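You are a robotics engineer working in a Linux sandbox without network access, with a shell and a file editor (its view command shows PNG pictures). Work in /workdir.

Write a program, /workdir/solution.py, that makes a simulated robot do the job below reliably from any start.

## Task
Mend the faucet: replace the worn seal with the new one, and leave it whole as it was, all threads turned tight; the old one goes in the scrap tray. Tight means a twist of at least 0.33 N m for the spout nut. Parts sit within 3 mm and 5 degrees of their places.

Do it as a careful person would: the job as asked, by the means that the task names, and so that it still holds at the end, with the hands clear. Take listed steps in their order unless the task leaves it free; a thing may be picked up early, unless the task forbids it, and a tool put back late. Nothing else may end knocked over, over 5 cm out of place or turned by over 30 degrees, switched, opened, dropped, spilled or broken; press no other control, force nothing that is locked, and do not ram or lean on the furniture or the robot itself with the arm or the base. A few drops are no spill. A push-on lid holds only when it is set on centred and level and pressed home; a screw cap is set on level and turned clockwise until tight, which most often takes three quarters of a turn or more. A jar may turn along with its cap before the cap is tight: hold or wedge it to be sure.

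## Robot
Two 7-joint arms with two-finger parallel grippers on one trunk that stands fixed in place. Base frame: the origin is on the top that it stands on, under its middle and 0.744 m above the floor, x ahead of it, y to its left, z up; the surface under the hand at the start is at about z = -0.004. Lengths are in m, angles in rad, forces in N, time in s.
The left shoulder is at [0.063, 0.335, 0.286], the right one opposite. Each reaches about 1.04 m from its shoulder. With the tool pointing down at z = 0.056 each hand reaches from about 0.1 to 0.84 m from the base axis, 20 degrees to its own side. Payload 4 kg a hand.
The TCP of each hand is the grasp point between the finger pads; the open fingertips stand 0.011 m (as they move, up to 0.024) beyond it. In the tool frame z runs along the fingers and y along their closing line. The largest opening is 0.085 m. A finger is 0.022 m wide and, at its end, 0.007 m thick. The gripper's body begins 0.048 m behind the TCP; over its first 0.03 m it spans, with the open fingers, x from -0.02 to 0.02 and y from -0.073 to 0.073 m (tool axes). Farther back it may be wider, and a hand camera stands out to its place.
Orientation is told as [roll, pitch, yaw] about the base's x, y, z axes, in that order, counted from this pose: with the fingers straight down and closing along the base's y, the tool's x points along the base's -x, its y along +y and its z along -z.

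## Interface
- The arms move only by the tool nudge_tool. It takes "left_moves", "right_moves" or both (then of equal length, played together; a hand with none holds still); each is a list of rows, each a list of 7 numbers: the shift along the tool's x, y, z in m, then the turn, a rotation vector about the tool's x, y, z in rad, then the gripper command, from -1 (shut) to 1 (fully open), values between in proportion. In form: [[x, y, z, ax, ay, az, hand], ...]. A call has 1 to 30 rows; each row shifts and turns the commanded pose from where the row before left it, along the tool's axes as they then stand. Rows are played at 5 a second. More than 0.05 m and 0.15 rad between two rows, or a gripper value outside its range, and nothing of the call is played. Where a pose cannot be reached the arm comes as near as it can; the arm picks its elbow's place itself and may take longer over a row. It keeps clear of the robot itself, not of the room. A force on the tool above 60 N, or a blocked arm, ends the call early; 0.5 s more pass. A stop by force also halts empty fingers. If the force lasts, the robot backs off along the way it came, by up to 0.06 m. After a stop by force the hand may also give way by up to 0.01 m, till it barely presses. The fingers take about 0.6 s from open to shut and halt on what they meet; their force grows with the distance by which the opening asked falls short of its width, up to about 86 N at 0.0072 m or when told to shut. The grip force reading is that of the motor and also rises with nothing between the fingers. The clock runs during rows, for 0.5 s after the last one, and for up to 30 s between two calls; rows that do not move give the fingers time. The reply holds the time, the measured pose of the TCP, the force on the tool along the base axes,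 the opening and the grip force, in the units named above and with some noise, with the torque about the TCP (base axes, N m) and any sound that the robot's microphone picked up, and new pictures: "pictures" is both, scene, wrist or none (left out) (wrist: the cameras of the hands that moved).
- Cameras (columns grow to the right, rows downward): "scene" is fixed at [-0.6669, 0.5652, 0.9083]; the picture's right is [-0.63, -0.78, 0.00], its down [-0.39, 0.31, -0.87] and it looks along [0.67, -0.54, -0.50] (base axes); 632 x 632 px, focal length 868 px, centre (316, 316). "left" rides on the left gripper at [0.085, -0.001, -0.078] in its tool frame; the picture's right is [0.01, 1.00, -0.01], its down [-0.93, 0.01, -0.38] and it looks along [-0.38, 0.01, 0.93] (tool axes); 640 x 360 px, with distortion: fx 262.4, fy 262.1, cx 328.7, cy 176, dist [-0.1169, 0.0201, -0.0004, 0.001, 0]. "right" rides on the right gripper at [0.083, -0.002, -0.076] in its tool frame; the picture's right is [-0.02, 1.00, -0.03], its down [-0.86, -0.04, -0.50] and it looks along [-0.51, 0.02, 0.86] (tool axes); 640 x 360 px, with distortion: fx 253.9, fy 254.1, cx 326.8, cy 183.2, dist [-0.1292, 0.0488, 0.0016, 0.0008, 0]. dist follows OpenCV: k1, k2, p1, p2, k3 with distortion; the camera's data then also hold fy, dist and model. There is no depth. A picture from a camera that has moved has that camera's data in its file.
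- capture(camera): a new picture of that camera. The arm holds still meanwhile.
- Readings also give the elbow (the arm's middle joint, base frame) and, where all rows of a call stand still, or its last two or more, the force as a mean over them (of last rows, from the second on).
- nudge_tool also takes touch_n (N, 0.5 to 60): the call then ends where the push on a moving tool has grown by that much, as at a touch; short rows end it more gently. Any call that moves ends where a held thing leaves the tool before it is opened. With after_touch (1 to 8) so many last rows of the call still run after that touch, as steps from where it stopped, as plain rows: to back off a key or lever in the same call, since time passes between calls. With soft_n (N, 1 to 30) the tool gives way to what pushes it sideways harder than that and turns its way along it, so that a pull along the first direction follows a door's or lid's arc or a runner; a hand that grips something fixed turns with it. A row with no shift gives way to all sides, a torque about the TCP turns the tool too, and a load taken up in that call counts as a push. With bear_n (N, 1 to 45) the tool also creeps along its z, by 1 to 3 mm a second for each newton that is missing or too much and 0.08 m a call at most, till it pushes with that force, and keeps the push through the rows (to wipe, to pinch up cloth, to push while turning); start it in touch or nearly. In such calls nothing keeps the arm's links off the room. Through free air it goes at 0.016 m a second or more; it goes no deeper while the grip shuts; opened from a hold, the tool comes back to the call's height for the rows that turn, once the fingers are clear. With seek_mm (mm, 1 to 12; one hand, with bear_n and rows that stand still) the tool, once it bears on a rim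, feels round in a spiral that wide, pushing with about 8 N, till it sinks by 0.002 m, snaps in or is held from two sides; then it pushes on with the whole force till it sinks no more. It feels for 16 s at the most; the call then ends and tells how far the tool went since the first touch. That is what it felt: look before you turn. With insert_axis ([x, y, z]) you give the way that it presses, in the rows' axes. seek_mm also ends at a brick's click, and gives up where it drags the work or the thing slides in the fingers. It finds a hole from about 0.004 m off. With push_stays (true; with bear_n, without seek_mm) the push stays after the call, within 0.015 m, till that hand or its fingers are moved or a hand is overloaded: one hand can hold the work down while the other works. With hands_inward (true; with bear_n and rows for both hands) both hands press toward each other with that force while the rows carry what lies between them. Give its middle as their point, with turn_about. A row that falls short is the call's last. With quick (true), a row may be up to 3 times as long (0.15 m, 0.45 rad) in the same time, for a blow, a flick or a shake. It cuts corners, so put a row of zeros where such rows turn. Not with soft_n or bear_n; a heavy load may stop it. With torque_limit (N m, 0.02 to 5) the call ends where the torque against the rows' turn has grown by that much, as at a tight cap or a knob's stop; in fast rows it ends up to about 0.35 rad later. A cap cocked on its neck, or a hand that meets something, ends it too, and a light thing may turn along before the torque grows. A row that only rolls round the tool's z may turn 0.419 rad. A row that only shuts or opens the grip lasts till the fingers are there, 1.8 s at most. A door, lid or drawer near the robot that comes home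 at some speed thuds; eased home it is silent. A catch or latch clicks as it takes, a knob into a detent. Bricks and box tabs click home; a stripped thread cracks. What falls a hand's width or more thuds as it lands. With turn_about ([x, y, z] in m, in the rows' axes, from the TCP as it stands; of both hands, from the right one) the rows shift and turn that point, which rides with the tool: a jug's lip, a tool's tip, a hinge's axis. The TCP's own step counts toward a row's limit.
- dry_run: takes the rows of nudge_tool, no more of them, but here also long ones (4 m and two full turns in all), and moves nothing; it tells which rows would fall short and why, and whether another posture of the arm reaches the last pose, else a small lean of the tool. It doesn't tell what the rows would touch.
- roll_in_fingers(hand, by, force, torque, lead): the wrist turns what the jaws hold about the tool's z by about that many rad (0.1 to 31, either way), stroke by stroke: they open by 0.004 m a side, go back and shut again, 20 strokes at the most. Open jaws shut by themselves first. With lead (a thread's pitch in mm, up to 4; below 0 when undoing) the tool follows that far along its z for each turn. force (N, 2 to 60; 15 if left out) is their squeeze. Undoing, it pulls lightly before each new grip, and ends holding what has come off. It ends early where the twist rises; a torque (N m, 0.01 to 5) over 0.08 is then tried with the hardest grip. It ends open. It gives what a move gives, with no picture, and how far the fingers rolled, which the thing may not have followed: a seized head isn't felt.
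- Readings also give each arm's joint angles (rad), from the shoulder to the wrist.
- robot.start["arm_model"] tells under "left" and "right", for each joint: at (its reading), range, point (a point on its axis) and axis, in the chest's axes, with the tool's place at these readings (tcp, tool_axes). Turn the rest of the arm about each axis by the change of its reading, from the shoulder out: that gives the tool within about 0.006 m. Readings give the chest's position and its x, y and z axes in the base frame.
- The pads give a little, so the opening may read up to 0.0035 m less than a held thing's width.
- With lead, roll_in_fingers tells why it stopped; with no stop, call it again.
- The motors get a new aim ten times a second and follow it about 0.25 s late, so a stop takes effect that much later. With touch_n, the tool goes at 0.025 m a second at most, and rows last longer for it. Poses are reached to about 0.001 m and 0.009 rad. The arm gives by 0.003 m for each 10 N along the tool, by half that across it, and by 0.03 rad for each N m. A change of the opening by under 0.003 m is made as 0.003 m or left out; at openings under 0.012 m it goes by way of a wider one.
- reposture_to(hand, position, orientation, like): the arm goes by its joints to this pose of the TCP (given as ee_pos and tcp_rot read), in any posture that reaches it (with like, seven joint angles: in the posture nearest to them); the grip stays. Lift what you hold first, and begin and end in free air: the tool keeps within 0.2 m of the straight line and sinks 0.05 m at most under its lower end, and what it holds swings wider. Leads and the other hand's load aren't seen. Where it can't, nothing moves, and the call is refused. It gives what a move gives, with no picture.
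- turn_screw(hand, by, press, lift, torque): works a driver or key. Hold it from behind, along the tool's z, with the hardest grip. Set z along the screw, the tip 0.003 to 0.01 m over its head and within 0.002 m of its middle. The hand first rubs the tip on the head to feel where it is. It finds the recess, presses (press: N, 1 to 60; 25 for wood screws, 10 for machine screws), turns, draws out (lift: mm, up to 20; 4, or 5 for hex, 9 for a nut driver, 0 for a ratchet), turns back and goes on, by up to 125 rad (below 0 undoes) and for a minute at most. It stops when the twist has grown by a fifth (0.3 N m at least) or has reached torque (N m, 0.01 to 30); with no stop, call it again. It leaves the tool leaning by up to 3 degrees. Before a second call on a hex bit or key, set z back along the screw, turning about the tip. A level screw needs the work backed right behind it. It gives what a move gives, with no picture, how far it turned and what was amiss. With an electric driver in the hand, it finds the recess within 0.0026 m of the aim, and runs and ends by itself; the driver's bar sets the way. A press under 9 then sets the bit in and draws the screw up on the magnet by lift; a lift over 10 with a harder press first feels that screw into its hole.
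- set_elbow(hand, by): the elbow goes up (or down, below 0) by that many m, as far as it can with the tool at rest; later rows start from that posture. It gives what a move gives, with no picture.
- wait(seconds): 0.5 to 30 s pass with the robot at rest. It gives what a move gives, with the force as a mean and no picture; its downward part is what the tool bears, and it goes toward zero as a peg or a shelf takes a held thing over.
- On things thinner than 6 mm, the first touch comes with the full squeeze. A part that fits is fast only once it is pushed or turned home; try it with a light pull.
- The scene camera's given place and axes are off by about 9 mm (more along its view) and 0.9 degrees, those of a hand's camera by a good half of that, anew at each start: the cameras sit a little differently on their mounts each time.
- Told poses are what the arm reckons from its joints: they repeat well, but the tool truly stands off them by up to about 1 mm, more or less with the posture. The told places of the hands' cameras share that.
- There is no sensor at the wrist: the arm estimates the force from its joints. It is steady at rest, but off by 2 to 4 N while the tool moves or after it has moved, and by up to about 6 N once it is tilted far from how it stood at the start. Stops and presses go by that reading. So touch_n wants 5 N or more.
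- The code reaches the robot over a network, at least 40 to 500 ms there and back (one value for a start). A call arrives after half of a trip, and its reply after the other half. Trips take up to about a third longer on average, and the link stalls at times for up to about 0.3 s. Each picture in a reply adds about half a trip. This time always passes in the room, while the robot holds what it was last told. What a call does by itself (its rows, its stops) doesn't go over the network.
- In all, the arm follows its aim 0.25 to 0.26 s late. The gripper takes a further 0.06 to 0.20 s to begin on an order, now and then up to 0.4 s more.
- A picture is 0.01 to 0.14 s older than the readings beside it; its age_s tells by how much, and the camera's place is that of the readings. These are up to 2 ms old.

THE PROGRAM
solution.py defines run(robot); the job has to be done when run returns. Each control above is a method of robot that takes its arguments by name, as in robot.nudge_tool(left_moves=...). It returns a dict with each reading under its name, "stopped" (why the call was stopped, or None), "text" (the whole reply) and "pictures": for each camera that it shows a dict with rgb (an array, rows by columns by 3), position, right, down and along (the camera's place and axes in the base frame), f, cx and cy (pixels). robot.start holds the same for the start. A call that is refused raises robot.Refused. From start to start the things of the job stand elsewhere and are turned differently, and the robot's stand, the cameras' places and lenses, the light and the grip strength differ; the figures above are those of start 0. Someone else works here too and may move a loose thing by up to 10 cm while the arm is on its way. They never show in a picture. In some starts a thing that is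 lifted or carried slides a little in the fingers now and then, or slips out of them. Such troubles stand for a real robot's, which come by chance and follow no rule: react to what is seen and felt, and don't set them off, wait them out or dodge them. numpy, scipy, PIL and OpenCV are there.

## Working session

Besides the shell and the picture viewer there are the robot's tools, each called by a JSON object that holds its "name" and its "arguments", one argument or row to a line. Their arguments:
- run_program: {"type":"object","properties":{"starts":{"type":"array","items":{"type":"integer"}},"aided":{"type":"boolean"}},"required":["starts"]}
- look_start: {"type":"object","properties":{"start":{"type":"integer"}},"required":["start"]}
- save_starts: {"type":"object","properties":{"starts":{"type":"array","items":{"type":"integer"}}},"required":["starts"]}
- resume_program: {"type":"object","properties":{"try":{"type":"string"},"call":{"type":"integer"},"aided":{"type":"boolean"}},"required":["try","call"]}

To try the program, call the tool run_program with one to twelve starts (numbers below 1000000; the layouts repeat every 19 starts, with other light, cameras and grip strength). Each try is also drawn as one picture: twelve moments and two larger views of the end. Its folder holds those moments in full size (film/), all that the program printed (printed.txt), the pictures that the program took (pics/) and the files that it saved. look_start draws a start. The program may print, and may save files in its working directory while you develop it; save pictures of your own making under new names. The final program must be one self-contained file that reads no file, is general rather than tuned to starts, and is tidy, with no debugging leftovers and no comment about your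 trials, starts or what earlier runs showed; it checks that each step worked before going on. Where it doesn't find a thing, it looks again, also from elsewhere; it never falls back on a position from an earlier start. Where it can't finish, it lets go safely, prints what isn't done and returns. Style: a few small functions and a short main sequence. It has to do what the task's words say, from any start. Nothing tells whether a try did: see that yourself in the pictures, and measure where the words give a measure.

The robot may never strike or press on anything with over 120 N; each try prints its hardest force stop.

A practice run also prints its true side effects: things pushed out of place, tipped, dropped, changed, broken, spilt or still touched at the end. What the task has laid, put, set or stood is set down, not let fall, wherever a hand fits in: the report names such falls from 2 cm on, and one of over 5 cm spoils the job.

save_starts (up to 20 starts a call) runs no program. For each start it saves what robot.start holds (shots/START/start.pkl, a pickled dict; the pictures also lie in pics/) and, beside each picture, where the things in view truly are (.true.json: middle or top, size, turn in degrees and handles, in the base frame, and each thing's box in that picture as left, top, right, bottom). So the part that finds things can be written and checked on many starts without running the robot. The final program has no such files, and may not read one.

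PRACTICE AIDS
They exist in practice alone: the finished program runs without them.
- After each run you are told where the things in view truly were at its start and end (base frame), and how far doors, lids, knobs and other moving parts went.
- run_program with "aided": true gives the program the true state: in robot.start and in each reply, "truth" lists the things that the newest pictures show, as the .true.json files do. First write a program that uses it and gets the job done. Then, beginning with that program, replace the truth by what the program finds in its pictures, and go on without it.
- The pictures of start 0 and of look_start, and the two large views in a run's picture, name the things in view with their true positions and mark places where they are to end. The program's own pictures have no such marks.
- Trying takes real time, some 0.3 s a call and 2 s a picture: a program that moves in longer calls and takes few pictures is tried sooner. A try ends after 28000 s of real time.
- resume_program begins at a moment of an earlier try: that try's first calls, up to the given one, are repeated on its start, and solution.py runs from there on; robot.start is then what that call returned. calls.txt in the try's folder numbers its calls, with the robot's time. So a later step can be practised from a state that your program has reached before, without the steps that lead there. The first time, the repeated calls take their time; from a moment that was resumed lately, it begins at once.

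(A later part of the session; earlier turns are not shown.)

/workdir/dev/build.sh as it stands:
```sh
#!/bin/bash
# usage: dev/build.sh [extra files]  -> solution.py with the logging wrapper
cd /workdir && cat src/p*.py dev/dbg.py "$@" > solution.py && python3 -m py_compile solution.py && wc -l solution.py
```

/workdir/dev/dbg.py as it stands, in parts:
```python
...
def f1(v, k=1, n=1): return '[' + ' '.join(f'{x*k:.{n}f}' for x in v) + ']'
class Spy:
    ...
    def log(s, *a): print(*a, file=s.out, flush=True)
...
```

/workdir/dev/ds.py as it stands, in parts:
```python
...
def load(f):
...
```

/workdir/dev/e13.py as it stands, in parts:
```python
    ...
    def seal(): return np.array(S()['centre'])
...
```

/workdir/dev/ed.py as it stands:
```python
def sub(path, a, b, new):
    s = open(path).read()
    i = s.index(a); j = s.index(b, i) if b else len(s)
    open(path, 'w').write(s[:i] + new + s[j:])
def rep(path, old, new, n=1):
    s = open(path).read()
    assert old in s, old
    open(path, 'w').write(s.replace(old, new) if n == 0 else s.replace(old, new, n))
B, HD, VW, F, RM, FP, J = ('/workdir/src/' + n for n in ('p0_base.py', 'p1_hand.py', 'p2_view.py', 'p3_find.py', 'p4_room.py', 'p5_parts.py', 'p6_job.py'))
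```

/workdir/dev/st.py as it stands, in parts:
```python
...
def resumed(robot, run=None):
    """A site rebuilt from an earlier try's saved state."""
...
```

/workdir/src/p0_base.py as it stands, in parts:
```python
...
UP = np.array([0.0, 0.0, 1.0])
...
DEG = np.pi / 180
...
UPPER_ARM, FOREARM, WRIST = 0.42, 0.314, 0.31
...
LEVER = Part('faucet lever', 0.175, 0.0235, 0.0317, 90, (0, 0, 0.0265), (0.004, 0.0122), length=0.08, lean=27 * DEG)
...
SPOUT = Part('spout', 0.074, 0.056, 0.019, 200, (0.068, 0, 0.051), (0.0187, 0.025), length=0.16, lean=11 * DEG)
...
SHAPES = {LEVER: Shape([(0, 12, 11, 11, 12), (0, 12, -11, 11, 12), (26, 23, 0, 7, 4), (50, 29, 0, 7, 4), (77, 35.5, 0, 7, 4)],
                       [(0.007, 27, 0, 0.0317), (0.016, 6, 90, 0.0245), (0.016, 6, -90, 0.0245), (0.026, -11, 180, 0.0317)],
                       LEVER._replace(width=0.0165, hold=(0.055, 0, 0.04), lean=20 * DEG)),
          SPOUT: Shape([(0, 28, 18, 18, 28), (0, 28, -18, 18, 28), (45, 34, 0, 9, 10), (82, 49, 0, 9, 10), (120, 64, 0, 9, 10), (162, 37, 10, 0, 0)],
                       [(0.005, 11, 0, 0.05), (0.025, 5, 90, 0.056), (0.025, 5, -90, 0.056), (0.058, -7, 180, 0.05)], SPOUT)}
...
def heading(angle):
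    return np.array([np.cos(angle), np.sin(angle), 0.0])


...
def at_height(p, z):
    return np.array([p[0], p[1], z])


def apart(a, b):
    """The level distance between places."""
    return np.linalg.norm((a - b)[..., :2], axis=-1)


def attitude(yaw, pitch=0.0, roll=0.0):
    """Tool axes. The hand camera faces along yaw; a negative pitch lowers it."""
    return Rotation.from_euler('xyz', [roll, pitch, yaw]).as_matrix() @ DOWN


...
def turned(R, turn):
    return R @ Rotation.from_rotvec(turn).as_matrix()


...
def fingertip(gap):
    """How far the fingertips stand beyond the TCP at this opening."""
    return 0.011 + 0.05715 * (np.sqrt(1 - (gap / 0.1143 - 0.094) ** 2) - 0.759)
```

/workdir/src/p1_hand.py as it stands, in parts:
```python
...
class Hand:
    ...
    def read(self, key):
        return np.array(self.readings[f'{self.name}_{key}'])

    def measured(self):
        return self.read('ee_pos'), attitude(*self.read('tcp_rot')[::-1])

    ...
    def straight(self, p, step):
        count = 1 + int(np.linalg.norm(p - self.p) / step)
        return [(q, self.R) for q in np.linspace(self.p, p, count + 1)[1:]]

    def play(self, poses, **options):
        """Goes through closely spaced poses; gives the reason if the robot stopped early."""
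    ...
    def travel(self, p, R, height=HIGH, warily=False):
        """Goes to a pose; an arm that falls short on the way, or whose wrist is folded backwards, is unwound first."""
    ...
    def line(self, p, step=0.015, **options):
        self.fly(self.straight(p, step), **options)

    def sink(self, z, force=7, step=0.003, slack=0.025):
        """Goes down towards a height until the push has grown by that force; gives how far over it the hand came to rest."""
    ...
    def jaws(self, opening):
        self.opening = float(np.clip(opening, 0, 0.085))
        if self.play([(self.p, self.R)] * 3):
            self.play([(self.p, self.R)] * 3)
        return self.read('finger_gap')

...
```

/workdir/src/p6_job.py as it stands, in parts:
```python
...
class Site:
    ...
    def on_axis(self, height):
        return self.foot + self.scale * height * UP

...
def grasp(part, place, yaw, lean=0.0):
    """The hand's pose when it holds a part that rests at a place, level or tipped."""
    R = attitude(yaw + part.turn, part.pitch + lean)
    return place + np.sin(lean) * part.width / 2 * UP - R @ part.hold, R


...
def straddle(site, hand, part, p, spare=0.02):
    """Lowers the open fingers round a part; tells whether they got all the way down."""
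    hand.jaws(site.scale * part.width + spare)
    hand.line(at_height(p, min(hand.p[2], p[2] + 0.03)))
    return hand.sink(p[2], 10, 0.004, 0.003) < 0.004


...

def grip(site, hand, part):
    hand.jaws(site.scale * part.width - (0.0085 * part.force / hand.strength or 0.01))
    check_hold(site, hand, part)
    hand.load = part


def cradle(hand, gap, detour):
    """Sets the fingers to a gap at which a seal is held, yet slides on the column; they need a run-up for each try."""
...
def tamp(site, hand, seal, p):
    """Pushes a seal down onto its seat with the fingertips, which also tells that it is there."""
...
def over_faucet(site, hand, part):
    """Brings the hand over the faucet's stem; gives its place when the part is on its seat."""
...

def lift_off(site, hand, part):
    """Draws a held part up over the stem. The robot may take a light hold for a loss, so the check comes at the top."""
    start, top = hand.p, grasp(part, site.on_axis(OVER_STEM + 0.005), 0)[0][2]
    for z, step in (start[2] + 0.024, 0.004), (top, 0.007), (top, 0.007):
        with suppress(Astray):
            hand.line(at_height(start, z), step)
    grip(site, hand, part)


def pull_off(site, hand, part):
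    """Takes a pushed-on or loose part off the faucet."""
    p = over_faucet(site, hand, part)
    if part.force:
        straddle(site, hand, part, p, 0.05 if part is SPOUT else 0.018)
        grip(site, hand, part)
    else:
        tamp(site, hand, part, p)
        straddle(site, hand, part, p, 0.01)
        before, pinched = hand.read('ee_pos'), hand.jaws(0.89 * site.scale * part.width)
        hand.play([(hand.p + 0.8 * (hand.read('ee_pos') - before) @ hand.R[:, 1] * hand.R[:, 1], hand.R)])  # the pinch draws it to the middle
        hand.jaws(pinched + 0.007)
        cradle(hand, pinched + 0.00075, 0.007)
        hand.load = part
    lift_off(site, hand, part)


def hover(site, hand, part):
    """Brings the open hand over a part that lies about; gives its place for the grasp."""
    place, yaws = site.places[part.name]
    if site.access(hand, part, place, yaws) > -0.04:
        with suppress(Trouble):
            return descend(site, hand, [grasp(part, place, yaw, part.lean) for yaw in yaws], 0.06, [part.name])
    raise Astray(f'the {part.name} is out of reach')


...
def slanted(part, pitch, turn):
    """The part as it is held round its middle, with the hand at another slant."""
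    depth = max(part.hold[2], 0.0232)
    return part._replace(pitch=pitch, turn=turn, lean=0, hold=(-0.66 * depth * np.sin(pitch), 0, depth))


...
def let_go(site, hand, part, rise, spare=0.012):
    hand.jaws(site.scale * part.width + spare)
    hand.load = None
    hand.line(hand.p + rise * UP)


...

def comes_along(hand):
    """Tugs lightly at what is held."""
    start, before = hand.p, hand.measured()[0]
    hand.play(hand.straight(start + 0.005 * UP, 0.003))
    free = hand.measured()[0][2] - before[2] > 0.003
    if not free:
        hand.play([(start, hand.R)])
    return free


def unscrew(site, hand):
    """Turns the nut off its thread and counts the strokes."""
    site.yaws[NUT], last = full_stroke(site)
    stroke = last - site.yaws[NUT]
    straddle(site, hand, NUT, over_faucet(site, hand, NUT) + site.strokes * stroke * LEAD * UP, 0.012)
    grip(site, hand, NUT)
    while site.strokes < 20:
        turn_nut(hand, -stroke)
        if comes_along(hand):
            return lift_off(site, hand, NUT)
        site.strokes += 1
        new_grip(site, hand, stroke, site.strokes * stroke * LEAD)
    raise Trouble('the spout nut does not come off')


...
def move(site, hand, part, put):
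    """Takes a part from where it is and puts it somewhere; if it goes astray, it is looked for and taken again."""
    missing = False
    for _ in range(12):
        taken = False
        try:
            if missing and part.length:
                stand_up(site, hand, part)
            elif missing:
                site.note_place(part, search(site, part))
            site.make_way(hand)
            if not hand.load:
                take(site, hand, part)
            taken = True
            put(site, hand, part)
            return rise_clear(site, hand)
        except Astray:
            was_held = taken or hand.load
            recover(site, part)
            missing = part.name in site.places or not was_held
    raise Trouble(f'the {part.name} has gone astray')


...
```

```bash
cd /workdir && python3 - <<'E'
import pickle,glob,numpy as np
rows=[]
for f in sorted(glob.glob('/workdir/runs/0[234]*/calls.pkl')):
    try: D=pickle.load(open(f,'rb')); st=D['state']
    except Exception: continue
    o=[]
    for part,nm in ('lever','faucet lever'),('dome','trim dome'):
        cs=[c for c in D['calls'] if c['tag'].startswith('pull_off/') and c['tag'].endswith(part)]
        k=[i for i,c in enumerate(cs) if 'lift_off/line' in c['tag']]
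        if not k or nm not in D.get('T0',{}): continue
        c=cs[k[0]]; h=c['hand']; R=c['reply']; t=[t for t in R.get('truth') or [] if t['name']==nm]
        if not t: continue
        dz=R[h+'_ee_pos'][2]-cs[k[0]-1]['reply'][h+'_ee_pos'][2]
        o+=[round((dz-(t[0]['centre'][2]-D['T0'][nm]['centre'][2]))*1e3)]; ff=R[h+'_finger_force']
    if o: rows.append((round(ff),*o))
print(len(rows),sorted(rows))
E
```

```text
120 [(0, 169), (1, 0, 19), (1, 188), (31, 0, 0), (31, 0, 1), (32, 1), (32, 1, 0), (35, 0, -1), (36, -1, -1), (36, 1, -1), (36, 1, 0), (37, 0, 0), (37, 0, 0), (37, 0, 0), (38, 0, 1), (39, 11, 0), (39, 12, 0), (40, 5, 0), (41, 0, 0), (41, 0, 0), (42, -1, 0), (42, 0, 0), (42, 0, 0), (43, 0, 0), (43, 0, 0), (43, 0, 0), (43, 0, 0), (44, 0, 0), (44, 0, 0), (44, 0, 1), (45, 0, 1), (46, 0, 0), (46, 1, 0), (47, 0, 0), (47, 0, 0), (48, -1, 0), (48, 0), (48, 1, 0), (49, 0), (49, 0, 0), (50, 0), (50, 0, 0), (50, 0, 0), (50, 0, 0), (51, 1, 0), (51, 1, 1), (52, 0, -1), (54, 0), (55, 0, 0), (55, 1, 0), (56, 1, 0), (57, -1, -1), (57, 0, 0), (57, 0, 0), (57, 1, 0), (58, 0), (58, 0, -1), (58, 0, 0), (58, 1, 0), (58, 8, 0), (59, -1, 0), (59, 8, 1), (60, -1, 1), (60, 0, 0), (61, 0, -1), (62, -1, 0), (62, 96, -1), (64, 0, 0), (65, 0, -1), (65, 0, 0), (65, 0, 0), (65, 0, 1), (67, -1, -1), (67, -1, -1), (67, -1, 0), (68, 0), (68, 1, 0), (70, -1, 0), (70, 0, 0), (70, 0, 0), (70, 0, 1), (71, 0, 0), (72, -1, 0), (72, 0, 0), (72, 0, 1), (73, 0, 0), (73, 0, 0), (73, 1, 0), (73, 1, 1), (74, 0, 0), (74, 0, 0), (74, 1, 0), (75, -1, 0), (75, 0, 0), (75, 0, 1), (75, 0, 1), (75, 1, 0), (76, 0, 0), (76, 1, 0), (77, 0, 0), (77, 1, 0), (78, -1, 1), (78, 0, 0), (78, 0, 0), (78, 1, 1), (79, 0, 0), (80, 0, 0), (81, 0, 0), (81, 1, 0), (82, 0, 0), (82, 0, 1), (83, 0, -1), (83, 0, 0), (84, -1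, -1), (84, 0, -1), (84, 0, 1), (85, -1), (85, 0), (88, 0, 0), (88, 0, 0)]
```

```bash
cd /workdir && cat > dev/e23.py <<'E'
def experiment(robot):
    site = resumed(robot); hand = site.hands[0]; part = LEVER
    for pitch, pre, rise, step in (0, 0, 0.03, 0.016), (0, -0.012, 0.03, 0.045), (30, 0, 0.024, 0.004), (30, 0, 0.027, 0.014), (30, -0.012, 0.027, 0.045), (40, 0, 0.03, 0.016):
        hold = slanted(part, pitch * DEG, 0); p, R = grasp(hold, site.on_axis(part.seat), site.facing)
        hand.travel(at_height(p, 0.26), R, 0.27)
        straddle(site, hand, hold, p, 0.018); grip(site, hand, hold); hand.heard = ''
        if pre: hand.play([(hand.p + pre * UP, hand.R)])
        s = hand.play(hand.straight(p + rise * UP, step))
        t = SPY.T['faucet lever']
        print(pitch, pre, rise, step, s and s[:40], hand.heard, f1(hand.measured()[0] - p, 1e3), f1(hand.read('force')), t['centre'], t['tilt'])
        if hand.heard:
            hand.sink(p[2]); let_go(site, hand, part, 0.045)
            top = site.on_axis(part.seat + part.height) + fingertip(hand.jaws(0.009)) * UP
            hand.travel(top + 0.02 * UP, attitude(site.facing), None); hand.heard = ''
            hand.sink(top[2] - 0.035, 46, 0.0015, 1); print('  ', hand.heard)
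        else:
            hand.play([(at_height(p, hand.measured()[0][2]), hand.R)]); hand.jaws(0.05)
        hand.line(at_height(hand.p, 0.26))
E
dev/build.sh dev/st.py dev/e23.py
```

```text
1523 solution.py
```

{"name": "resume_program", "arguments": {
  "try": "045_start244",
  "call": 60,
  "aided": true
}}

```text
start 244: the program ran to its end; ended at 290 s after 56 calls; force stops 0; side effects: none; picture: runs/047_start244/film.png
truly, at the start (base frame, m): new seal middle [0.683, 0.169, 0.005], turned 17.0 degrees; spout middle [0.588, -0.082, 0.112], turned -19.0 degrees; slip ring middle [0.519, -0.059, 0.133], turned 176.0 degrees; spout nut middle [0.519, -0.059, 0.144], turned 176.0 degrees; trim dome middle [0.519, -0.059, 0.161], turned 176.0 degrees; faucet lever middle [0.517, -0.092, 0.193], turned 176.0 degrees; worn seal middle [0.519, -0.059, 0.068], turned 176.0 degrees; scrap tray top [0.301, -0.136, 0.004], turned 173.0 degrees; laundry detergent middle [0.368, 0.079, 0.143], turned -55.0 degrees; leaflet middle [0.403, -0.334, 0.125], turned 173.0 degrees; scrap tray middle [0.301, -0.136, 0.013], turned 173.0 degrees
truly, at the end (base frame, m): new seal middle [0.683, 0.169, 0.005], turned 17.0 degrees; spout middle [0.588, -0.082, 0.112], turned -19.0 degrees; slip ring middle [0.519, -0.059, 0.133], turned 176.0 degrees; spout nut middle [0.519, -0.059, 0.144], turned 176.0 degrees; trim dome middle [0.519, -0.059, 0.161], turned 176.0 degrees; faucet lever middle [0.517, -0.092, 0.193], turned 176.0 degrees; worn seal middle [0.519, -0.059, 0.068], turned 176.0 degrees; laundry detergent middle [0.368, 0.079, 0.143], turned -55.0 degrees; leaflet middle [0.403, -0.334, 0.125], turned 173.0 degrees; scrap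 tray middle [0.301, -0.136, 0.013], turned 173.0 degrees; can of iced tea middle [0.769, -0.321, 0.055], turned -135.0 degrees
0 0 0.03 0.016 None  [1.0 0.1 0.7] [11.6 7.5 -34.5] [0.517, -0.092, 0.193] 0
0 -0.012 0.03 0.045 None  [0.8 0.1 0.6] [12.9 8.2 -33.6] [0.517, -0.092, 0.193] 0
30 0 0.024 0.004 None  [1.0 -0.8 4.2] [11.4 5.5 -33.4] [0.517, -0.092, 0.193] 0
30 0 0.027 0.014 None  [0.8 -0.9 7.3] [11.0 3.5 -32.4] [0.517, -0.092, 0.193] 0
30 -0.012 0.027 0.045 None  [0.6 -1.7 7.8] [12.4 4.4 -34.1] [0.517, -0.092, 0.193] 0
40 0 0.03 0.016 stopped in row 2 (right hand): the held   [-1.3 0.8 28.4] [-2.4 -0.7 0.4] [0.517, -0.092, 0.193] 0
t=290.0 lever 0/0d dome 0 nut 0 ring 0 spout 0/0d seal 288
```

```bash
cd /workdir && cat > dev/e23.py <<'E'
def experiment(robot):
    site = resumed(robot); hand = site.hands[0]; part = LEVER; out = heading(site.facing)
    for name, o, z, pitch, roll in ('rod', 0.065, 0.046, 0, 0), ('rock', 0, 0.0265, 0, 0), ('side', 0, 0.0265, 0, 0), ('roll', 0.04, 0.04, 0, 1), ('roll', 0.04, 0.04, 20, 1):
        c = site.on_axis(part.seat + z - 0.013) + o * out
        R = min((attitude(site.facing, pitch * DEG, r * roll * DEG) for r in (33, -33)), key=lambda R: apart(c - WRIST * R[:, 2], hand.shoulder))
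        p = c - 0.013 * R[:, 2]
        hand.travel(at_height(p, 0.28), R, 0.28)
        straddle(site, hand, part, p, 0.035); g = hand.jaws(0); hand.heard = ''; log = []
        def go(poses):
            s = hand.play(poses); log.append(f"{(hand.measured()[0] - p)[2]*1e3:.0f}{f1(hand.read('force'),1,0)}" + (s or '')[:30]); return s or hand.heard
        if name == 'rock':
            go(hand.straight(p + 0.016 * UP, 0.004)) or any(go([(hand.p, turned(R, np.array([a, 0, 0])))]) for a in (0.06, -0.06, 0.08, -0.06))
        elif name == 'side':
            go(hand.straight(p + 0.016 * UP, 0.004)) or any(go(hand.straight(p + 0.016 * UP + a * R[:, 1], 0.005)) for a in (0.006, 0.012, -0.006, -0.012))
        else:
            any(go(hand.straight(p + a * UP, 0.004)) for a in (0.008, 0.014, 0.018, 0.022, 0.026, 0.03))
        t = SPY.T['faucet lever']
        print(name, pitch, g, hand.heard, *log, t['centre'], t['tilt'])
        if hand.heard:
            hand.travel(at_height(p, hand.p[2]), R, None); hand.sink(p[2]); let_go(site, hand, part, 0.045, 0.035)
            top = site.on_axis(part.seat + part.height) + fingertip(hand.jaws(0.009)) * UP
            hand.travel(top + 0.02 * UP, attitude(site.facing), None); hand.heard = ''
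            hand.sink(top[2] - 0.035, 46, 0.0015, 1); print('  ', hand.heard)
        else:
            hand.play([(at_height(p, hand.measured()[0][2]), R)]); hand.jaws(0.065)
        hand.line(at_height(hand.p, 0.28))
E
dev/build.sh dev/st.py dev/e23.py
```

```text
1531 solution.py
```

{"name": "resume_program", "arguments": {
  "try": "045_start244",
  "call": 60,
  "aided": true
}}

```text
start 244: the program ran to its end; ended at 335 s after 80 calls; force stops 0; side effects: none; picture: runs/048_start244/film.png
truly, at the start (base frame, m): new seal middle [0.683, 0.169, 0.005], turned 17.0 degrees; spout middle [0.588, -0.082, 0.112], turned -19.0 degrees; slip ring middle [0.519, -0.059, 0.133], turned 176.0 degrees; spout nut middle [0.519, -0.059, 0.144], turned 176.0 degrees; trim dome middle [0.519, -0.059, 0.161], turned 176.0 degrees; faucet lever middle [0.517, -0.092, 0.193], turned 176.0 degrees; worn seal middle [0.519, -0.059, 0.068], turned 176.0 degrees; scrap tray top [0.301, -0.136, 0.004], turned 173.0 degrees; laundry detergent middle [0.368, 0.079, 0.143], turned -55.0 degrees; leaflet middle [0.403, -0.334, 0.125], turned 173.0 degrees; scrap tray middle [0.301, -0.136, 0.013], turned 173.0 degrees
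truly, at the end (base frame, m): new seal middle [0.683, 0.169, 0.005], turned 17.0 degrees; spout middle [0.588, -0.082, 0.112], turned -19.0 degrees; slip ring middle [0.519, -0.059, 0.133], turned 176.0 degrees; spout nut middle [0.519, -0.059, 0.144], turned 176.0 degrees; trim dome middle [0.519, -0.059, 0.161], turned 176.0 degrees; faucet lever middle [0.644, -0.256, 0.011], turned 70.0 degrees; worn seal middle [0.519, -0.059, 0.068], turned 176.0 degrees; scrap tray top [0.301, -0.136, 0.004], turned 173.0 degrees; laundry detergent middle [0.368, 0.079, 0.143], turned -55.0 degrees; leaflet middle [0.401, -0.338, 0.125], turned 172.0 degrees; scrap tray middle [0.301, -0.136, 0.013], turned 173.0 degrees; can of iced tea middle [0.769, -0.321, 0.055], turned -135.0 degrees
rod 0 0.0155 pop 0[7 2 -15] 0[10 4 -26] 1[12 4 -31] 1[13 6 -38] 26[-1 -2 -2] [0.516, -0.091, 0.219] 1
   snap
rock 0 0.0312  0[7 4 -28] 1[7 5 -28] 2[4 4 -22] 4[7 3 -24] 6[5 2 -16] [0.516, -0.092, 0.193] 0
side 0 0.0312  0[8 3 -26] 1[-5 1 -25] 1[-16 0 -23] 1[17 5 -28] 1[27 6 -31] [0.516, -0.092, 0.193] 0
roll 0 0.0192 pop 0[4 2 -11] 0[7 4 -20] 1[10 5 -27] 1[11 6 -33] 24[-1 -1 -3] [0.514, -0.089, 0.217] 52
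   
roll 20 0.0  8[-2 0 1] 15[-1 -2 0] 18[-0 -2 0] 22[-3 -1 2] 26[-2 -1 2] 30[-0 -1 -0] [0.644, -0.256, 0.011] 169
t=334.4 lever 276/74d dome 0 nut 0 ring 0 spout 0/0d seal 288
```

```bash
cd /workdir && python3 - <<'E'
exec(open('dev/ed.py').read())
sub(J,'def comes_along','def unscrew','')
rep(J,'''def lift_off(site, hand, part):''','''def comes_along(hand, tug, slack):
    """Tugs at what is held and tells whether it follows."""
    start, before = hand.p, hand.measured()[0]
    hand.play(hand.straight(start + tug * UP, 0.004))
    free = hand.measured()[0][2] - before[2] > tug - slack
    if not free:
        hand.play([(start, hand.R)])
    return free


def lift_off(site, hand, part):''')
rep(J,"if comes_along(hand):","if comes_along(hand, 0.005, 0.002):")
rep(J,"for z, step in (start[2] + 0.024, 0.004),","for z, step in (min(start[2] + 0.024, top), 0.004),")
rep(J,'''        grip(site, hand, part)
    else:
        tamp(site, hand, part, p)
''','''        grip(site, hand, part)
    else:
        tamp(site, hand, part, p)
''')
sub(J,'def pull_off','def hover','''def grip_seal(site, hand, seal, p):
    """Pinches the seal on its seat, which tells its middle and its width, and then holds it lightly."""
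    tamp(site, hand, seal, p)
    straddle(site, hand, seal, p, 0.01)
    before, across = hand.read('ee_pos'), hand.R[:, 1]
    pinched = hand.jaws(0.89 * site.scale * seal.width)
    hand.play([(hand.p + 0.8 * (hand.read('ee_pos') - before) @ across * across, hand.R)])
    hand.jaws(pinched + 0.007)
    cradle(hand, pinched + 0.00075, 0.007)
    hand.load = seal


def pull_off(site, hand, part):
    """Takes a pushed-on or loose part off the faucet; a lever that sits too tight is taken by its rod, where the pads hold better."""
    p = over_faucet(site, hand, part)
    if part.force:
        straddle(site, hand, part, p, 0.05 if part is SPOUT else 0.018)
        grip(site, hand, part)
    else:
        grip_seal(site, hand, part, p)
    if part is LEVER and not comes_along(hand, 0.024, 0.005):
        let_go(site, hand, part, 0.03)
        site.yaws[SHAPES[part].by_rod] = site.yaws[part]
        pull_off(site, hand, SHAPES[part].by_rod)
    else:
        lift_off(site, hand, part)


''')
rep(J,"            put(site, hand, part)\n","            put(site, hand, hand.load)\n")
E
dev/build.sh
```

```text
1502 solution.py
```

{"name": "run_program", "arguments": {
  "starts": [244,255,256,257,258,259,260,261,262,263,264,265],
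  "aided": true
}}

```text
start 244: the program ran to its end; ended at 1204 s after 452 calls; force stops 1, the hardest at 61 N; side effects: none; picture: runs/049_start244/film.png
truly, at the start (base frame, m): new seal middle [0.683, 0.169, 0.005], turned 17.0 degrees; spout middle [0.588, -0.082, 0.112], turned -19.0 degrees; slip ring middle [0.519, -0.059, 0.133], turned 176.0 degrees; spout nut middle [0.519, -0.059, 0.144], turned 176.0 degrees; trim dome middle [0.519, -0.059, 0.161], turned 176.0 degrees; faucet lever middle [0.517, -0.092, 0.193], turned 176.0 degrees; worn seal middle [0.519, -0.059, 0.068], turned 176.0 degrees; scrap tray top [0.301, -0.136, 0.004], turned 173.0 degrees; laundry detergent middle [0.368, 0.079, 0.143], turned -55.0 degrees; leaflet middle [0.403, -0.334, 0.125], turned 173.0 degrees; scrap tray middle [0.301, -0.136, 0.013], turned 173.0 degrees
truly, at the end (base frame, m): new seal middle [0.52, -0.058, 0.068], turned -36.0 degrees; spout middle [0.589, -0.08, 0.112], turned -18.0 degrees; slip ring middle [0.519, -0.058, 0.133], turned 178.0 degrees; spout nut middle [0.519, -0.059, 0.144], turned 34.0 degrees; trim dome middle [0.519, -0.059, 0.161], turned -175.0 degrees; faucet lever middle [0.516, -0.092, 0.193], turned 174.0 degrees; worn seal middle [0.301, -0.141, 0.009], turned -170.0 degrees; leaflet middle [0.403, -0.334, 0.125], turned 173.0 degrees
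t=1203.6 lever 1/-2d dome 0 nut 0 ring 1 spout 2/1d seal 1

start 255: the program ran to its end; ended at 1089 s after 433 calls; force stops 0; side effects: none; picture: runs/049_start255/film.png
truly, at the start (base frame, m): new seal middle [0.285, -0.299, -0.003], turned -140.0 degrees; spout middle [0.343, 0.127, 0.103], turned 89.0 degrees; slip ring middle [0.341, 0.055, 0.125], turned -76.0 degrees; spout nut middle [0.341, 0.055, 0.136], turned 128.0 degrees; trim dome middle [0.341, 0.055, 0.153], turned -76.0 degrees; faucet lever middle [0.373, 0.062, 0.184], turned -76.0 degrees; worn seal middle [0.341, 0.055, 0.061], turned -76.0 degrees; scrap tray top [0.474, -0.117, -0.004], turned -82.0 degrees; leaflet middle [0.635, -0.023, 0.12], turned -78.0 degrees; scrap tray middle [0.474, -0.117, 0.005], turned -82.0 degrees
truly, at the end (base frame, m): new seal middle [0.341, 0.055, 0.061], turned -172.0 degrees; spout middle [0.344, 0.127, 0.103], turned 87.0 degrees; slip ring middle [0.34, 0.054, 0.124], turned -79.0 degrees; spout nut middle [0.341, 0.055, 0.135], turned -171.0 degrees; trim dome middle [0.341, 0.055, 0.153], turned -75.0 degrees; faucet lever middle [0.373, 0.063, 0.184], turned -76.0 degrees; worn seal middle [0.474, -0.118, 0.001], turned 153.0 degrees; scrap tray top [0.474, -0.117, -0.004], turned -82.0 degrees
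t=1089.1 lever 1/0d dome 0 nut 1 ring 2 spout 1/-2d seal 0

start 256: the program ran to its end; ended at 1260 s after 522 calls; force stops 0; side effects: none; picture: runs/049_start256/film.png
truly, at the start (base frame, m): new seal middle [0.073, -0.154, 0.003], turned 67.0 degrees; spout middle [0.295, 0.218, 0.106], turned 74.0 degrees; slip ring middle [0.275, 0.15, 0.127], turned -91.0 degrees; spout nut middle [0.275, 0.149, 0.139], turned 76.0 degrees; trim dome middle [0.275, 0.149, 0.155], turned -91.0 degrees; faucet lever middle [0.307, 0.149, 0.185], turned -91.0 degrees; worn seal middle [0.275, 0.149, 0.065], turned -91.0 degrees; scrap tray top [0.297, 0.02, 0.002], turned -2.0 degrees; leaflet middle [0.533, 0.074, 0.134], turned -90.0 degrees; jar of oregano middle [0.42, -0.237, 0.046], turned -41.0 degrees; scrap tray middle [0.297, 0.02, 0.011], turned -2.0 degrees
truly, at the end (base frame, m): new seal middle [0.274, 0.149, 0.065], turned -148.0 degrees; spout middle [0.296, 0.217, 0.107], turned 72.0 degrees; slip ring middle [0.274, 0.149, 0.127], turned -95.0 degrees; spout nut middle [0.275, 0.149, 0.138], turned -107.0 degrees; trim dome middle [0.275, 0.149, 0.155], turned -91.0 degrees; faucet lever middle [0.307, 0.148, 0.185], turned -93.0 degrees; worn seal middle [0.295, 0.024, 0.007], turned -20.0 degrees; scrap tray top [0.297, 0.02, 0.002], turned -2.0 degrees; laundry detergent middle [0.515, 0.46, 0.141], turned -68.0 degrees; can of peach halves middle [0.239, 0.465, 0.053], turned 11.0 degrees
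[72] astray faucet lever: stopped in row 4 (left hand): the held thing left the tool; 
fallen 0.43 180 err [2 -2 0] 169
fallen 0.35 180 err [2 1 0] 169
[213] astray spout nut: the spout nut is not in the fingers
t=1259.7 lever 1/-2d dome 0 nut 1 ring 1 spout 2/-2d seal 1

start 257: the program ran to its end; ended at 1131 s after 446 calls; force stops 0; side effects: none; picture: runs/049_start257/film.png
truly, at the start (base frame, m): new seal middle [0.227, -0.056, 0.003], turned 86.0 degrees; spout middle [0.594, -0.11, 0.106], turned -25.0 degrees; slip ring middle [0.53, -0.081, 0.126], turned 170.0 degrees; spout nut middle [0.53, -0.081, 0.137], turned 170.0 degrees; trim dome middle [0.53, -0.081, 0.154], turned 170.0 degrees; faucet lever middle [0.525, -0.112, 0.184], turned 170.0 degrees; worn seal middle [0.53, -0.081, 0.065], turned 170.0 degrees; scrap tray top [0.376, 0.137, 0.002], turned -23.0 degrees; leaflet middle [0.47, -0.308, 0.131], turned 169.0 degrees; scrap tray middle [0.376, 0.137, 0.01], turned -23.0 degrees
truly, at the end (base frame, m): new seal middle [0.531, -0.081, 0.065], turned 148.0 degrees; spout middle [0.594, -0.11, 0.106], turned -25.0 degrees; slip ring middle [0.53, -0.08, 0.126], turned 165.0 degrees; spout nut middle [0.53, -0.081, 0.137], turned 24.0 degrees; trim dome middle [0.53, -0.081, 0.154], turned 160.0 degrees; faucet lever middle [0.526, -0.112, 0.184], turned 172.0 degrees; worn seal middle [0.373, 0.144, 0.007], turned 20.0 degrees; scrap tray top [0.376, 0.137, 0.002], turned -23.0 degrees; leaflet middle [0.47, -0.308, 0.131], turned 169.0 degrees
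t=1130.4 lever 1/2d dome 0 nut 0 ring 1 spout 0/0d seal 1

start 258: the program ran to its end; ended at 1122 s after 452 calls; force stops 0; side effects: none; picture: runs/049_start258/film.png
truly, at the start (base frame, m): new seal middle [0.063, -0.19, -0.004], turned -7.0 degrees; spout middle [0.381, 0.225, 0.1], turned 72.0 degrees; slip ring middle [0.359, 0.158, 0.12], turned -93.0 degrees; spout nut middle [0.359, 0.158, 0.131], turned -93.0 degrees; trim dome middle [0.359, 0.158, 0.148], turned -93.0 degrees; faucet lever middle [0.391, 0.157, 0.178], turned -93.0 degrees; worn seal middle [0.359, 0.158, 0.058], turned -93.0 degrees; scrap tray top [0.429, -0.049, -0.004], turned -93.0 degrees; leaflet middle [0.584, -0.017, 0.118], turned -93.0 degrees; scrap tray middle [0.429, -0.049, 0.005], turned -93.0 degrees; jar of oregano middle [0.415, -0.337, 0.04], turned -11.0 degrees
truly, at the end (base frame, m): new seal middle [0.359, 0.158, 0.058], turned 130.0 degrees; spout middle [0.381, 0.225, 0.1], turned 72.0 degrees; slip ring middle [0.359, 0.158, 0.12], turned -95.0 degrees; spout nut middle [0.359, 0.158, 0.131], turned 24.0 degrees; trim dome middle [0.359, 0.158, 0.148], turned -85.0 degrees; faucet lever middle [0.391, 0.157, 0.178], turned -93.0 degrees; worn seal middle [0.431, -0.049, 0.001], turned -104.0 degrees; scrap tray top [0.429, -0.049, -0.004], turned -93.0 degrees; jar of oregano middle [0.415, -0.337, 0.04], turned -11.0 degrees
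t=1122.0 lever 0/0d dome 0 nut 0 ring 0 spout 0/0d seal 0

start 259: the program ran to its end; ended at 1202 s after 477 calls; force stops 0; side effects: none; picture: runs/049_start259/film.png
truly, at the start (base frame, m): new seal middle [0.232, -0.209, -0.003], turned -138.0 degrees; spout middle [0.282, 0.29, 0.098], turned 89.0 degrees; slip ring middle [0.28, 0.221, 0.118], turned -76.0 degrees; spout nut middle [0.28, 0.221, 0.128], turned -76.0 degrees; trim dome middle [0.28, 0.221, 0.145], turned -76.0 degrees; faucet lever middle [0.31, 0.228, 0.175], turned -76.0 degrees; worn seal middle [0.28, 0.221, 0.057], turned -76.0 degrees; scrap tray top [0.418, 0.056, -0.004], turned -85.0 degrees; leaflet middle [0.613, 0.068, 0.133], turned -74.0 degrees; tall mug middle [0.432, -0.27, 0.062], turned 131.0 degrees; scrap tray middle [0.418, 0.056, 0.005], turned -85.0 degrees
truly, at the end (base frame, m): new seal middle [0.28, 0.222, 0.057], turned 131.0 degrees; spout middle [0.282, 0.29, 0.098], turned 87.0 degrees; slip ring middle [0.28, 0.221, 0.118], turned -76.0 degrees; spout nut middle [0.28, 0.221, 0.128], turned 157.0 degrees; trim dome middle [0.28, 0.221, 0.145], turned -27.0 degrees; faucet lever middle [0.311, 0.228, 0.175], turned -77.0 degrees; worn seal middle [0.418, 0.056, 0.001], turned 148.0 degrees; scrap tray top [0.42, 0.056, -0.004], turned -85.0 degrees; tall mug middle [0.432, -0.27, 0.062], turned 131.0 degrees
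[394] astray trim dome: the trim dome was not found
t=1202.0 lever 1/-1d dome 0 nut 0 ring 0 spout 0/-2d seal 1

start 260: the program ran to its end; ended at 1203 s after 437 calls; force stops 0; side effects: none; picture: runs/049_start260/film.png
truly, at the start (base frame, m): new seal middle [0.139, -0.003, 0.001], turned -52.0 degrees; spout middle [0.343, 0.178, 0.105], turned 61.0 degrees; slip ring middle [0.308, 0.116, 0.126], turned -104.0 degrees; spout nut middle [0.308, 0.117, 0.137], turned -104.0 degrees; trim dome middle [0.308, 0.117, 0.154], turned -104.0 degrees; faucet lever middle [0.339, 0.108, 0.184], turned -104.0 degrees; worn seal middle [0.308, 0.117, 0.063], turned -104.0 degrees; scrap tray top [0.325, -0.131, 0.001], turned -108.0 degrees; leaflet middle [0.48, -0.188, 0.132], turned -105.0 degrees; scrap tray middle [0.325, -0.131, 0.01], turned -108.0 degrees
truly, at the end (base frame, m): new seal middle [0.308, 0.117, 0.063], turned 146.0 degrees; spout middle [0.343, 0.177, 0.105], turned 60.0 degrees; slip ring middle [0.308, 0.116, 0.126], turned -106.0 degrees; spout nut middle [0.308, 0.117, 0.137], turned -8.0 degrees; trim dome middle [0.308, 0.117, 0.154], turned -105.0 degrees; faucet lever middle [0.339, 0.108, 0.184], turned -106.0 degrees; worn seal middle [0.329, -0.131, 0.006], turned -120.0 degrees; scrap tray top [0.325, -0.131, 0.001], turned -108.0 degrees; yellow triangle tile middle [0.35, 0.477, 0.003], turned 93.0 degrees
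t=1203.0 lever 0/-2d dome 0 nut 0 ring 0 spout 1/-1d seal 0

start 261: the program ran to its end; ended at 1173 s after 454 calls; force stops 0; side effects: none; picture: runs/049_start261/film.png
truly, at the start (base frame, m): new seal middle [0.34, -0.105, 0.002], turned 166.0 degrees; spout middle [0.311, 0.21, 0.111], turned 70.0 degrees; slip ring middle [0.285, 0.14, 0.132], turned -95.0 degrees; spout nut middle [0.285, 0.14, 0.144], turned -95.0 degrees; trim dome middle [0.285, 0.14, 0.162], turned -95.0 degrees; faucet lever middle [0.318, 0.137, 0.193], turned -95.0 degrees; worn seal middle [0.285, 0.14, 0.067], turned -95.0 degrees; scrap tray top [0.12, 0.103, 0.001], turned -17.0 degrees; leaflet middle [0.535, -0.113, 0.122], turned -91.0 degrees; cream cleanser middle [0.31, -0.358, 0.105], turned -160.0 degrees
truly, at the end (base frame, m): new seal middle [0.284, 0.141, 0.067], turned -18.0 degrees; spout middle [0.31, 0.21, 0.111], turned 69.0 degrees; slip ring middle [0.284, 0.14, 0.132], turned -85.0 degrees; spout nut middle [0.285, 0.14, 0.144], turned 2.0 degrees; trim dome middle [0.285, 0.14, 0.162], turned -17.0 degrees; faucet lever middle [0.318, 0.136, 0.193], turned -97.0 degrees; worn seal middle [0.118, 0.11, 0.006], turned -123.0 degrees; cream cleanser middle [0.31, -0.358, 0.105], turned -160.0 degrees; tall mug middle [0.517, 0.387, 0.067], turned 172.0 degrees
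[192] astray worn seal: stopped in row 19 (right hand): the held thing left the tool
t=1173.0 lever 1/-2d dome 0 nut 0 ring 1 spout 1/-1d seal 1

start 262: the program ran to its end; ended at 1210 s after 455 calls; force stops 0; side effects: none; picture: runs/049_start262/film.png
truly, at the start (base frame, m): new seal middle [0.185, -0.253, 0.002], turned 132.0 degrees; spout middle [0.325, -0.075, 0.11], turned 75.0 degrees; slip ring middle [0.306, -0.147, 0.131], turned -90.0 degrees; spout nut middle [0.306, -0.147, 0.143], turned -90.0 degrees; trim dome middle [0.306, -0.147, 0.161], turned -90.0 degrees; faucet lever middle [0.34, -0.147, 0.192], turned -90.0 degrees; worn seal middle [0.306, -0.147, 0.066], turned -90.0 degrees; scrap tray top [0.375, -0.365, 0.001], turned -82.0 degrees; can of peach halves middle [0.353, -0.577, 0.052], turned -53.0 degrees; scrap tray middle [0.375, -0.365, 0.009], turned -82.0 degrees; leaflet middle [0.579, -0.256, 0.12], turned -92.0 degrees
truly, at the end (base frame, m): new seal middle [0.306, -0.146, 0.066], turned 150.0 degrees; spout middle [0.324, -0.076, 0.11], turned 76.0 degrees; slip ring middle [0.306, -0.148, 0.131], turned -88.0 degrees; spout nut middle [0.306, -0.147, 0.143], turned 144.0 degrees; trim dome middle [0.306, -0.147, 0.161], turned -90.0 degrees; faucet lever middle [0.34, -0.148, 0.192], turned -91.0 degrees; worn seal middle [0.373, -0.363, 0.006], turned 136.0 degrees; scrap tray top [0.375, -0.365, 0.001], turned -82.0 degrees; can of peach halves middle [0.353, -0.577, 0.052], turned -53.0 degrees
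t=1209.3 lever 1/-1d dome 0 nut 0 ring 1 spout 1/1d seal 1

start 263: the program ran to its end; ended at 1036 s after 440 calls; force stops 0; side effects: none; picture: runs/049_start263/film.png
truly, at the start (base frame, m): new seal middle [0.683, 0.169, 0.005], turned 17.0 degrees; spout middle [0.588, -0.082, 0.112], turned -19.0 degrees; slip ring middle [0.519, -0.059, 0.133], turned 176.0 degrees; spout nut middle [0.519, -0.059, 0.144], turned 176.0 degrees; trim dome middle [0.519, -0.059, 0.161], turned 176.0 degrees; faucet lever middle [0.517, -0.092, 0.193], turned 176.0 degrees; worn seal middle [0.519, -0.059, 0.068], turned 176.0 degrees; scrap tray top [0.301, -0.136, 0.004], turned 173.0 degrees; laundry detergent middle [0.368, 0.079, 0.143], turned -55.0 degrees; leaflet middle [0.403, -0.334, 0.125], turned 173.0 degrees; scrap tray middle [0.301, -0.136, 0.013], turned 173.0 degrees
truly, at the end (base frame, m): new seal middle [0.52, -0.059, 0.068], turned -52.0 degrees; spout middle [0.588, -0.081, 0.112], turned -19.0 degrees; slip ring middle [0.519, -0.058, 0.133], turned 177.0 degrees; spout nut middle [0.519, -0.059, 0.144], turned 64.0 degrees; trim dome middle [0.519, -0.059, 0.161], turned 176.0 degrees; faucet lever middle [0.517, -0.092, 0.193], turned 175.0 degrees; worn seal middle [0.302, -0.141, 0.009], turned -161.0 degrees; scrap tray top [0.301, -0.136, 0.004], turned 173.0 degrees; leaflet middle [0.403, -0.334, 0.125], turned 173.0 degrees
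t=1035.6 lever 0/-1d dome 0 nut 0 ring 1 spout 1/0d seal 1

start 264: the program ran to its end; ended at 1037 s after 465 calls; force stops 0; side effects: none; picture: runs/049_start264/film.png
truly, at the start (base frame, m): new seal middle [0.142, 0.001, -0.003], turned 43.0 degrees; spout middle [0.35, 0.198, 0.098], turned 73.0 degrees; slip ring middle [0.329, 0.133, 0.119], turned -92.0 degrees; spout nut middle [0.329, 0.132, 0.13], turned 85.0 degrees; trim dome middle [0.329, 0.132, 0.146], turned -92.0 degrees; faucet lever middle [0.361, 0.131, 0.175], turned -92.0 degrees; worn seal middle [0.329, 0.132, 0.058], turned -92.0 degrees; scrap tray top [0.397, -0.105, -0.003], turned -83.0 degrees; leaflet middle [0.589, -0.105, 0.134], turned -90.0 degrees; scrap tray middle [0.397, -0.105, 0.006], turned -83.0 degrees; box of waffle mix middle [0.308, -0.384, 0.088], turned 115.0 degrees
truly, at the end (base frame, m): new seal middle [0.329, 0.132, 0.058], turned -86.0 degrees; spout middle [0.35, 0.197, 0.099], turned 72.0 degrees; slip ring middle [0.329, 0.131, 0.118], turned -51.0 degrees; spout nut middle [0.329, 0.132, 0.129], turned -8.0 degrees; trim dome middle [0.329, 0.132, 0.146], turned -103.0 degrees; faucet lever middle [0.361, 0.131, 0.175], turned -92.0 degrees; worn seal middle [0.397, -0.105, 0.002], turned -105.0 degrees; scrap tray top [0.397, -0.105, -0.003], turned -83.0 degrees; box of waffle mix middle [0.308, -0.384, 0.088], turned 115.0 degrees
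[240] astray slip ring: the slip ring is not in the fingers
t=1036.5 lever 0/0d dome 0 nut 1 ring 2 spout 1/-1d seal 0

start 265: the program ran to its end; ended at 1159 s after 464 calls; force stops 0; side effects: none; picture: runs/049_start265/film.png
truly, at the start (base frame, m): new seal middle [0.187, 0.139, -0.003], turned -95.0 degrees; spout middle [0.309, 0.07, 0.097], turned 60.0 degrees; slip ring middle [0.275, 0.01, 0.119], turned -104.0 degrees; spout nut middle [0.275, 0.01, 0.13], turned -142.0 degrees; trim dome middle [0.275, 0.01, 0.145], turned -105.0 degrees; faucet lever middle [0.305, 0.002, 0.175], turned -105.0 degrees; worn seal middle [0.275, 0.009, 0.057], turned -105.0 degrees; scrap tray top [0.226, -0.131, -0.004], turned 74.0 degrees; leaflet middle [0.447, -0.148, 0.118], turned -102.0 degrees; can of peach halves middle [0.56, 0.173, 0.047], turned -63.0 degrees
truly, at the end (base frame, m): new seal middle [0.275, 0.01, 0.057], turned -135.0 degrees; spout middle [0.309, 0.069, 0.098], turned 59.0 degrees; slip ring middle [0.274, 0.009, 0.118], turned -107.0 degrees; spout nut middle [0.275, 0.01, 0.129], turned -140.0 degrees; trim dome middle [0.275, 0.01, 0.145], turned -106.0 degrees; faucet lever middle [0.305, 0.002, 0.175], turned -104.0 degrees; worn seal middle [0.225, -0.13, 0.001], turned 61.0 degrees; scrap tray top [0.225, -0.131, -0.004], turned 74.0 degrees; book winter cooking middle [0.225, -0.497, 0.092], turned -171.0 degrees; cream cleanser middle [0.493, -0.554, 0.1], turned -128.0 degrees
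t=1159.3 lever 0/1d dome 0 nut 1 ring 2 spout 1/-1d seal 1
```

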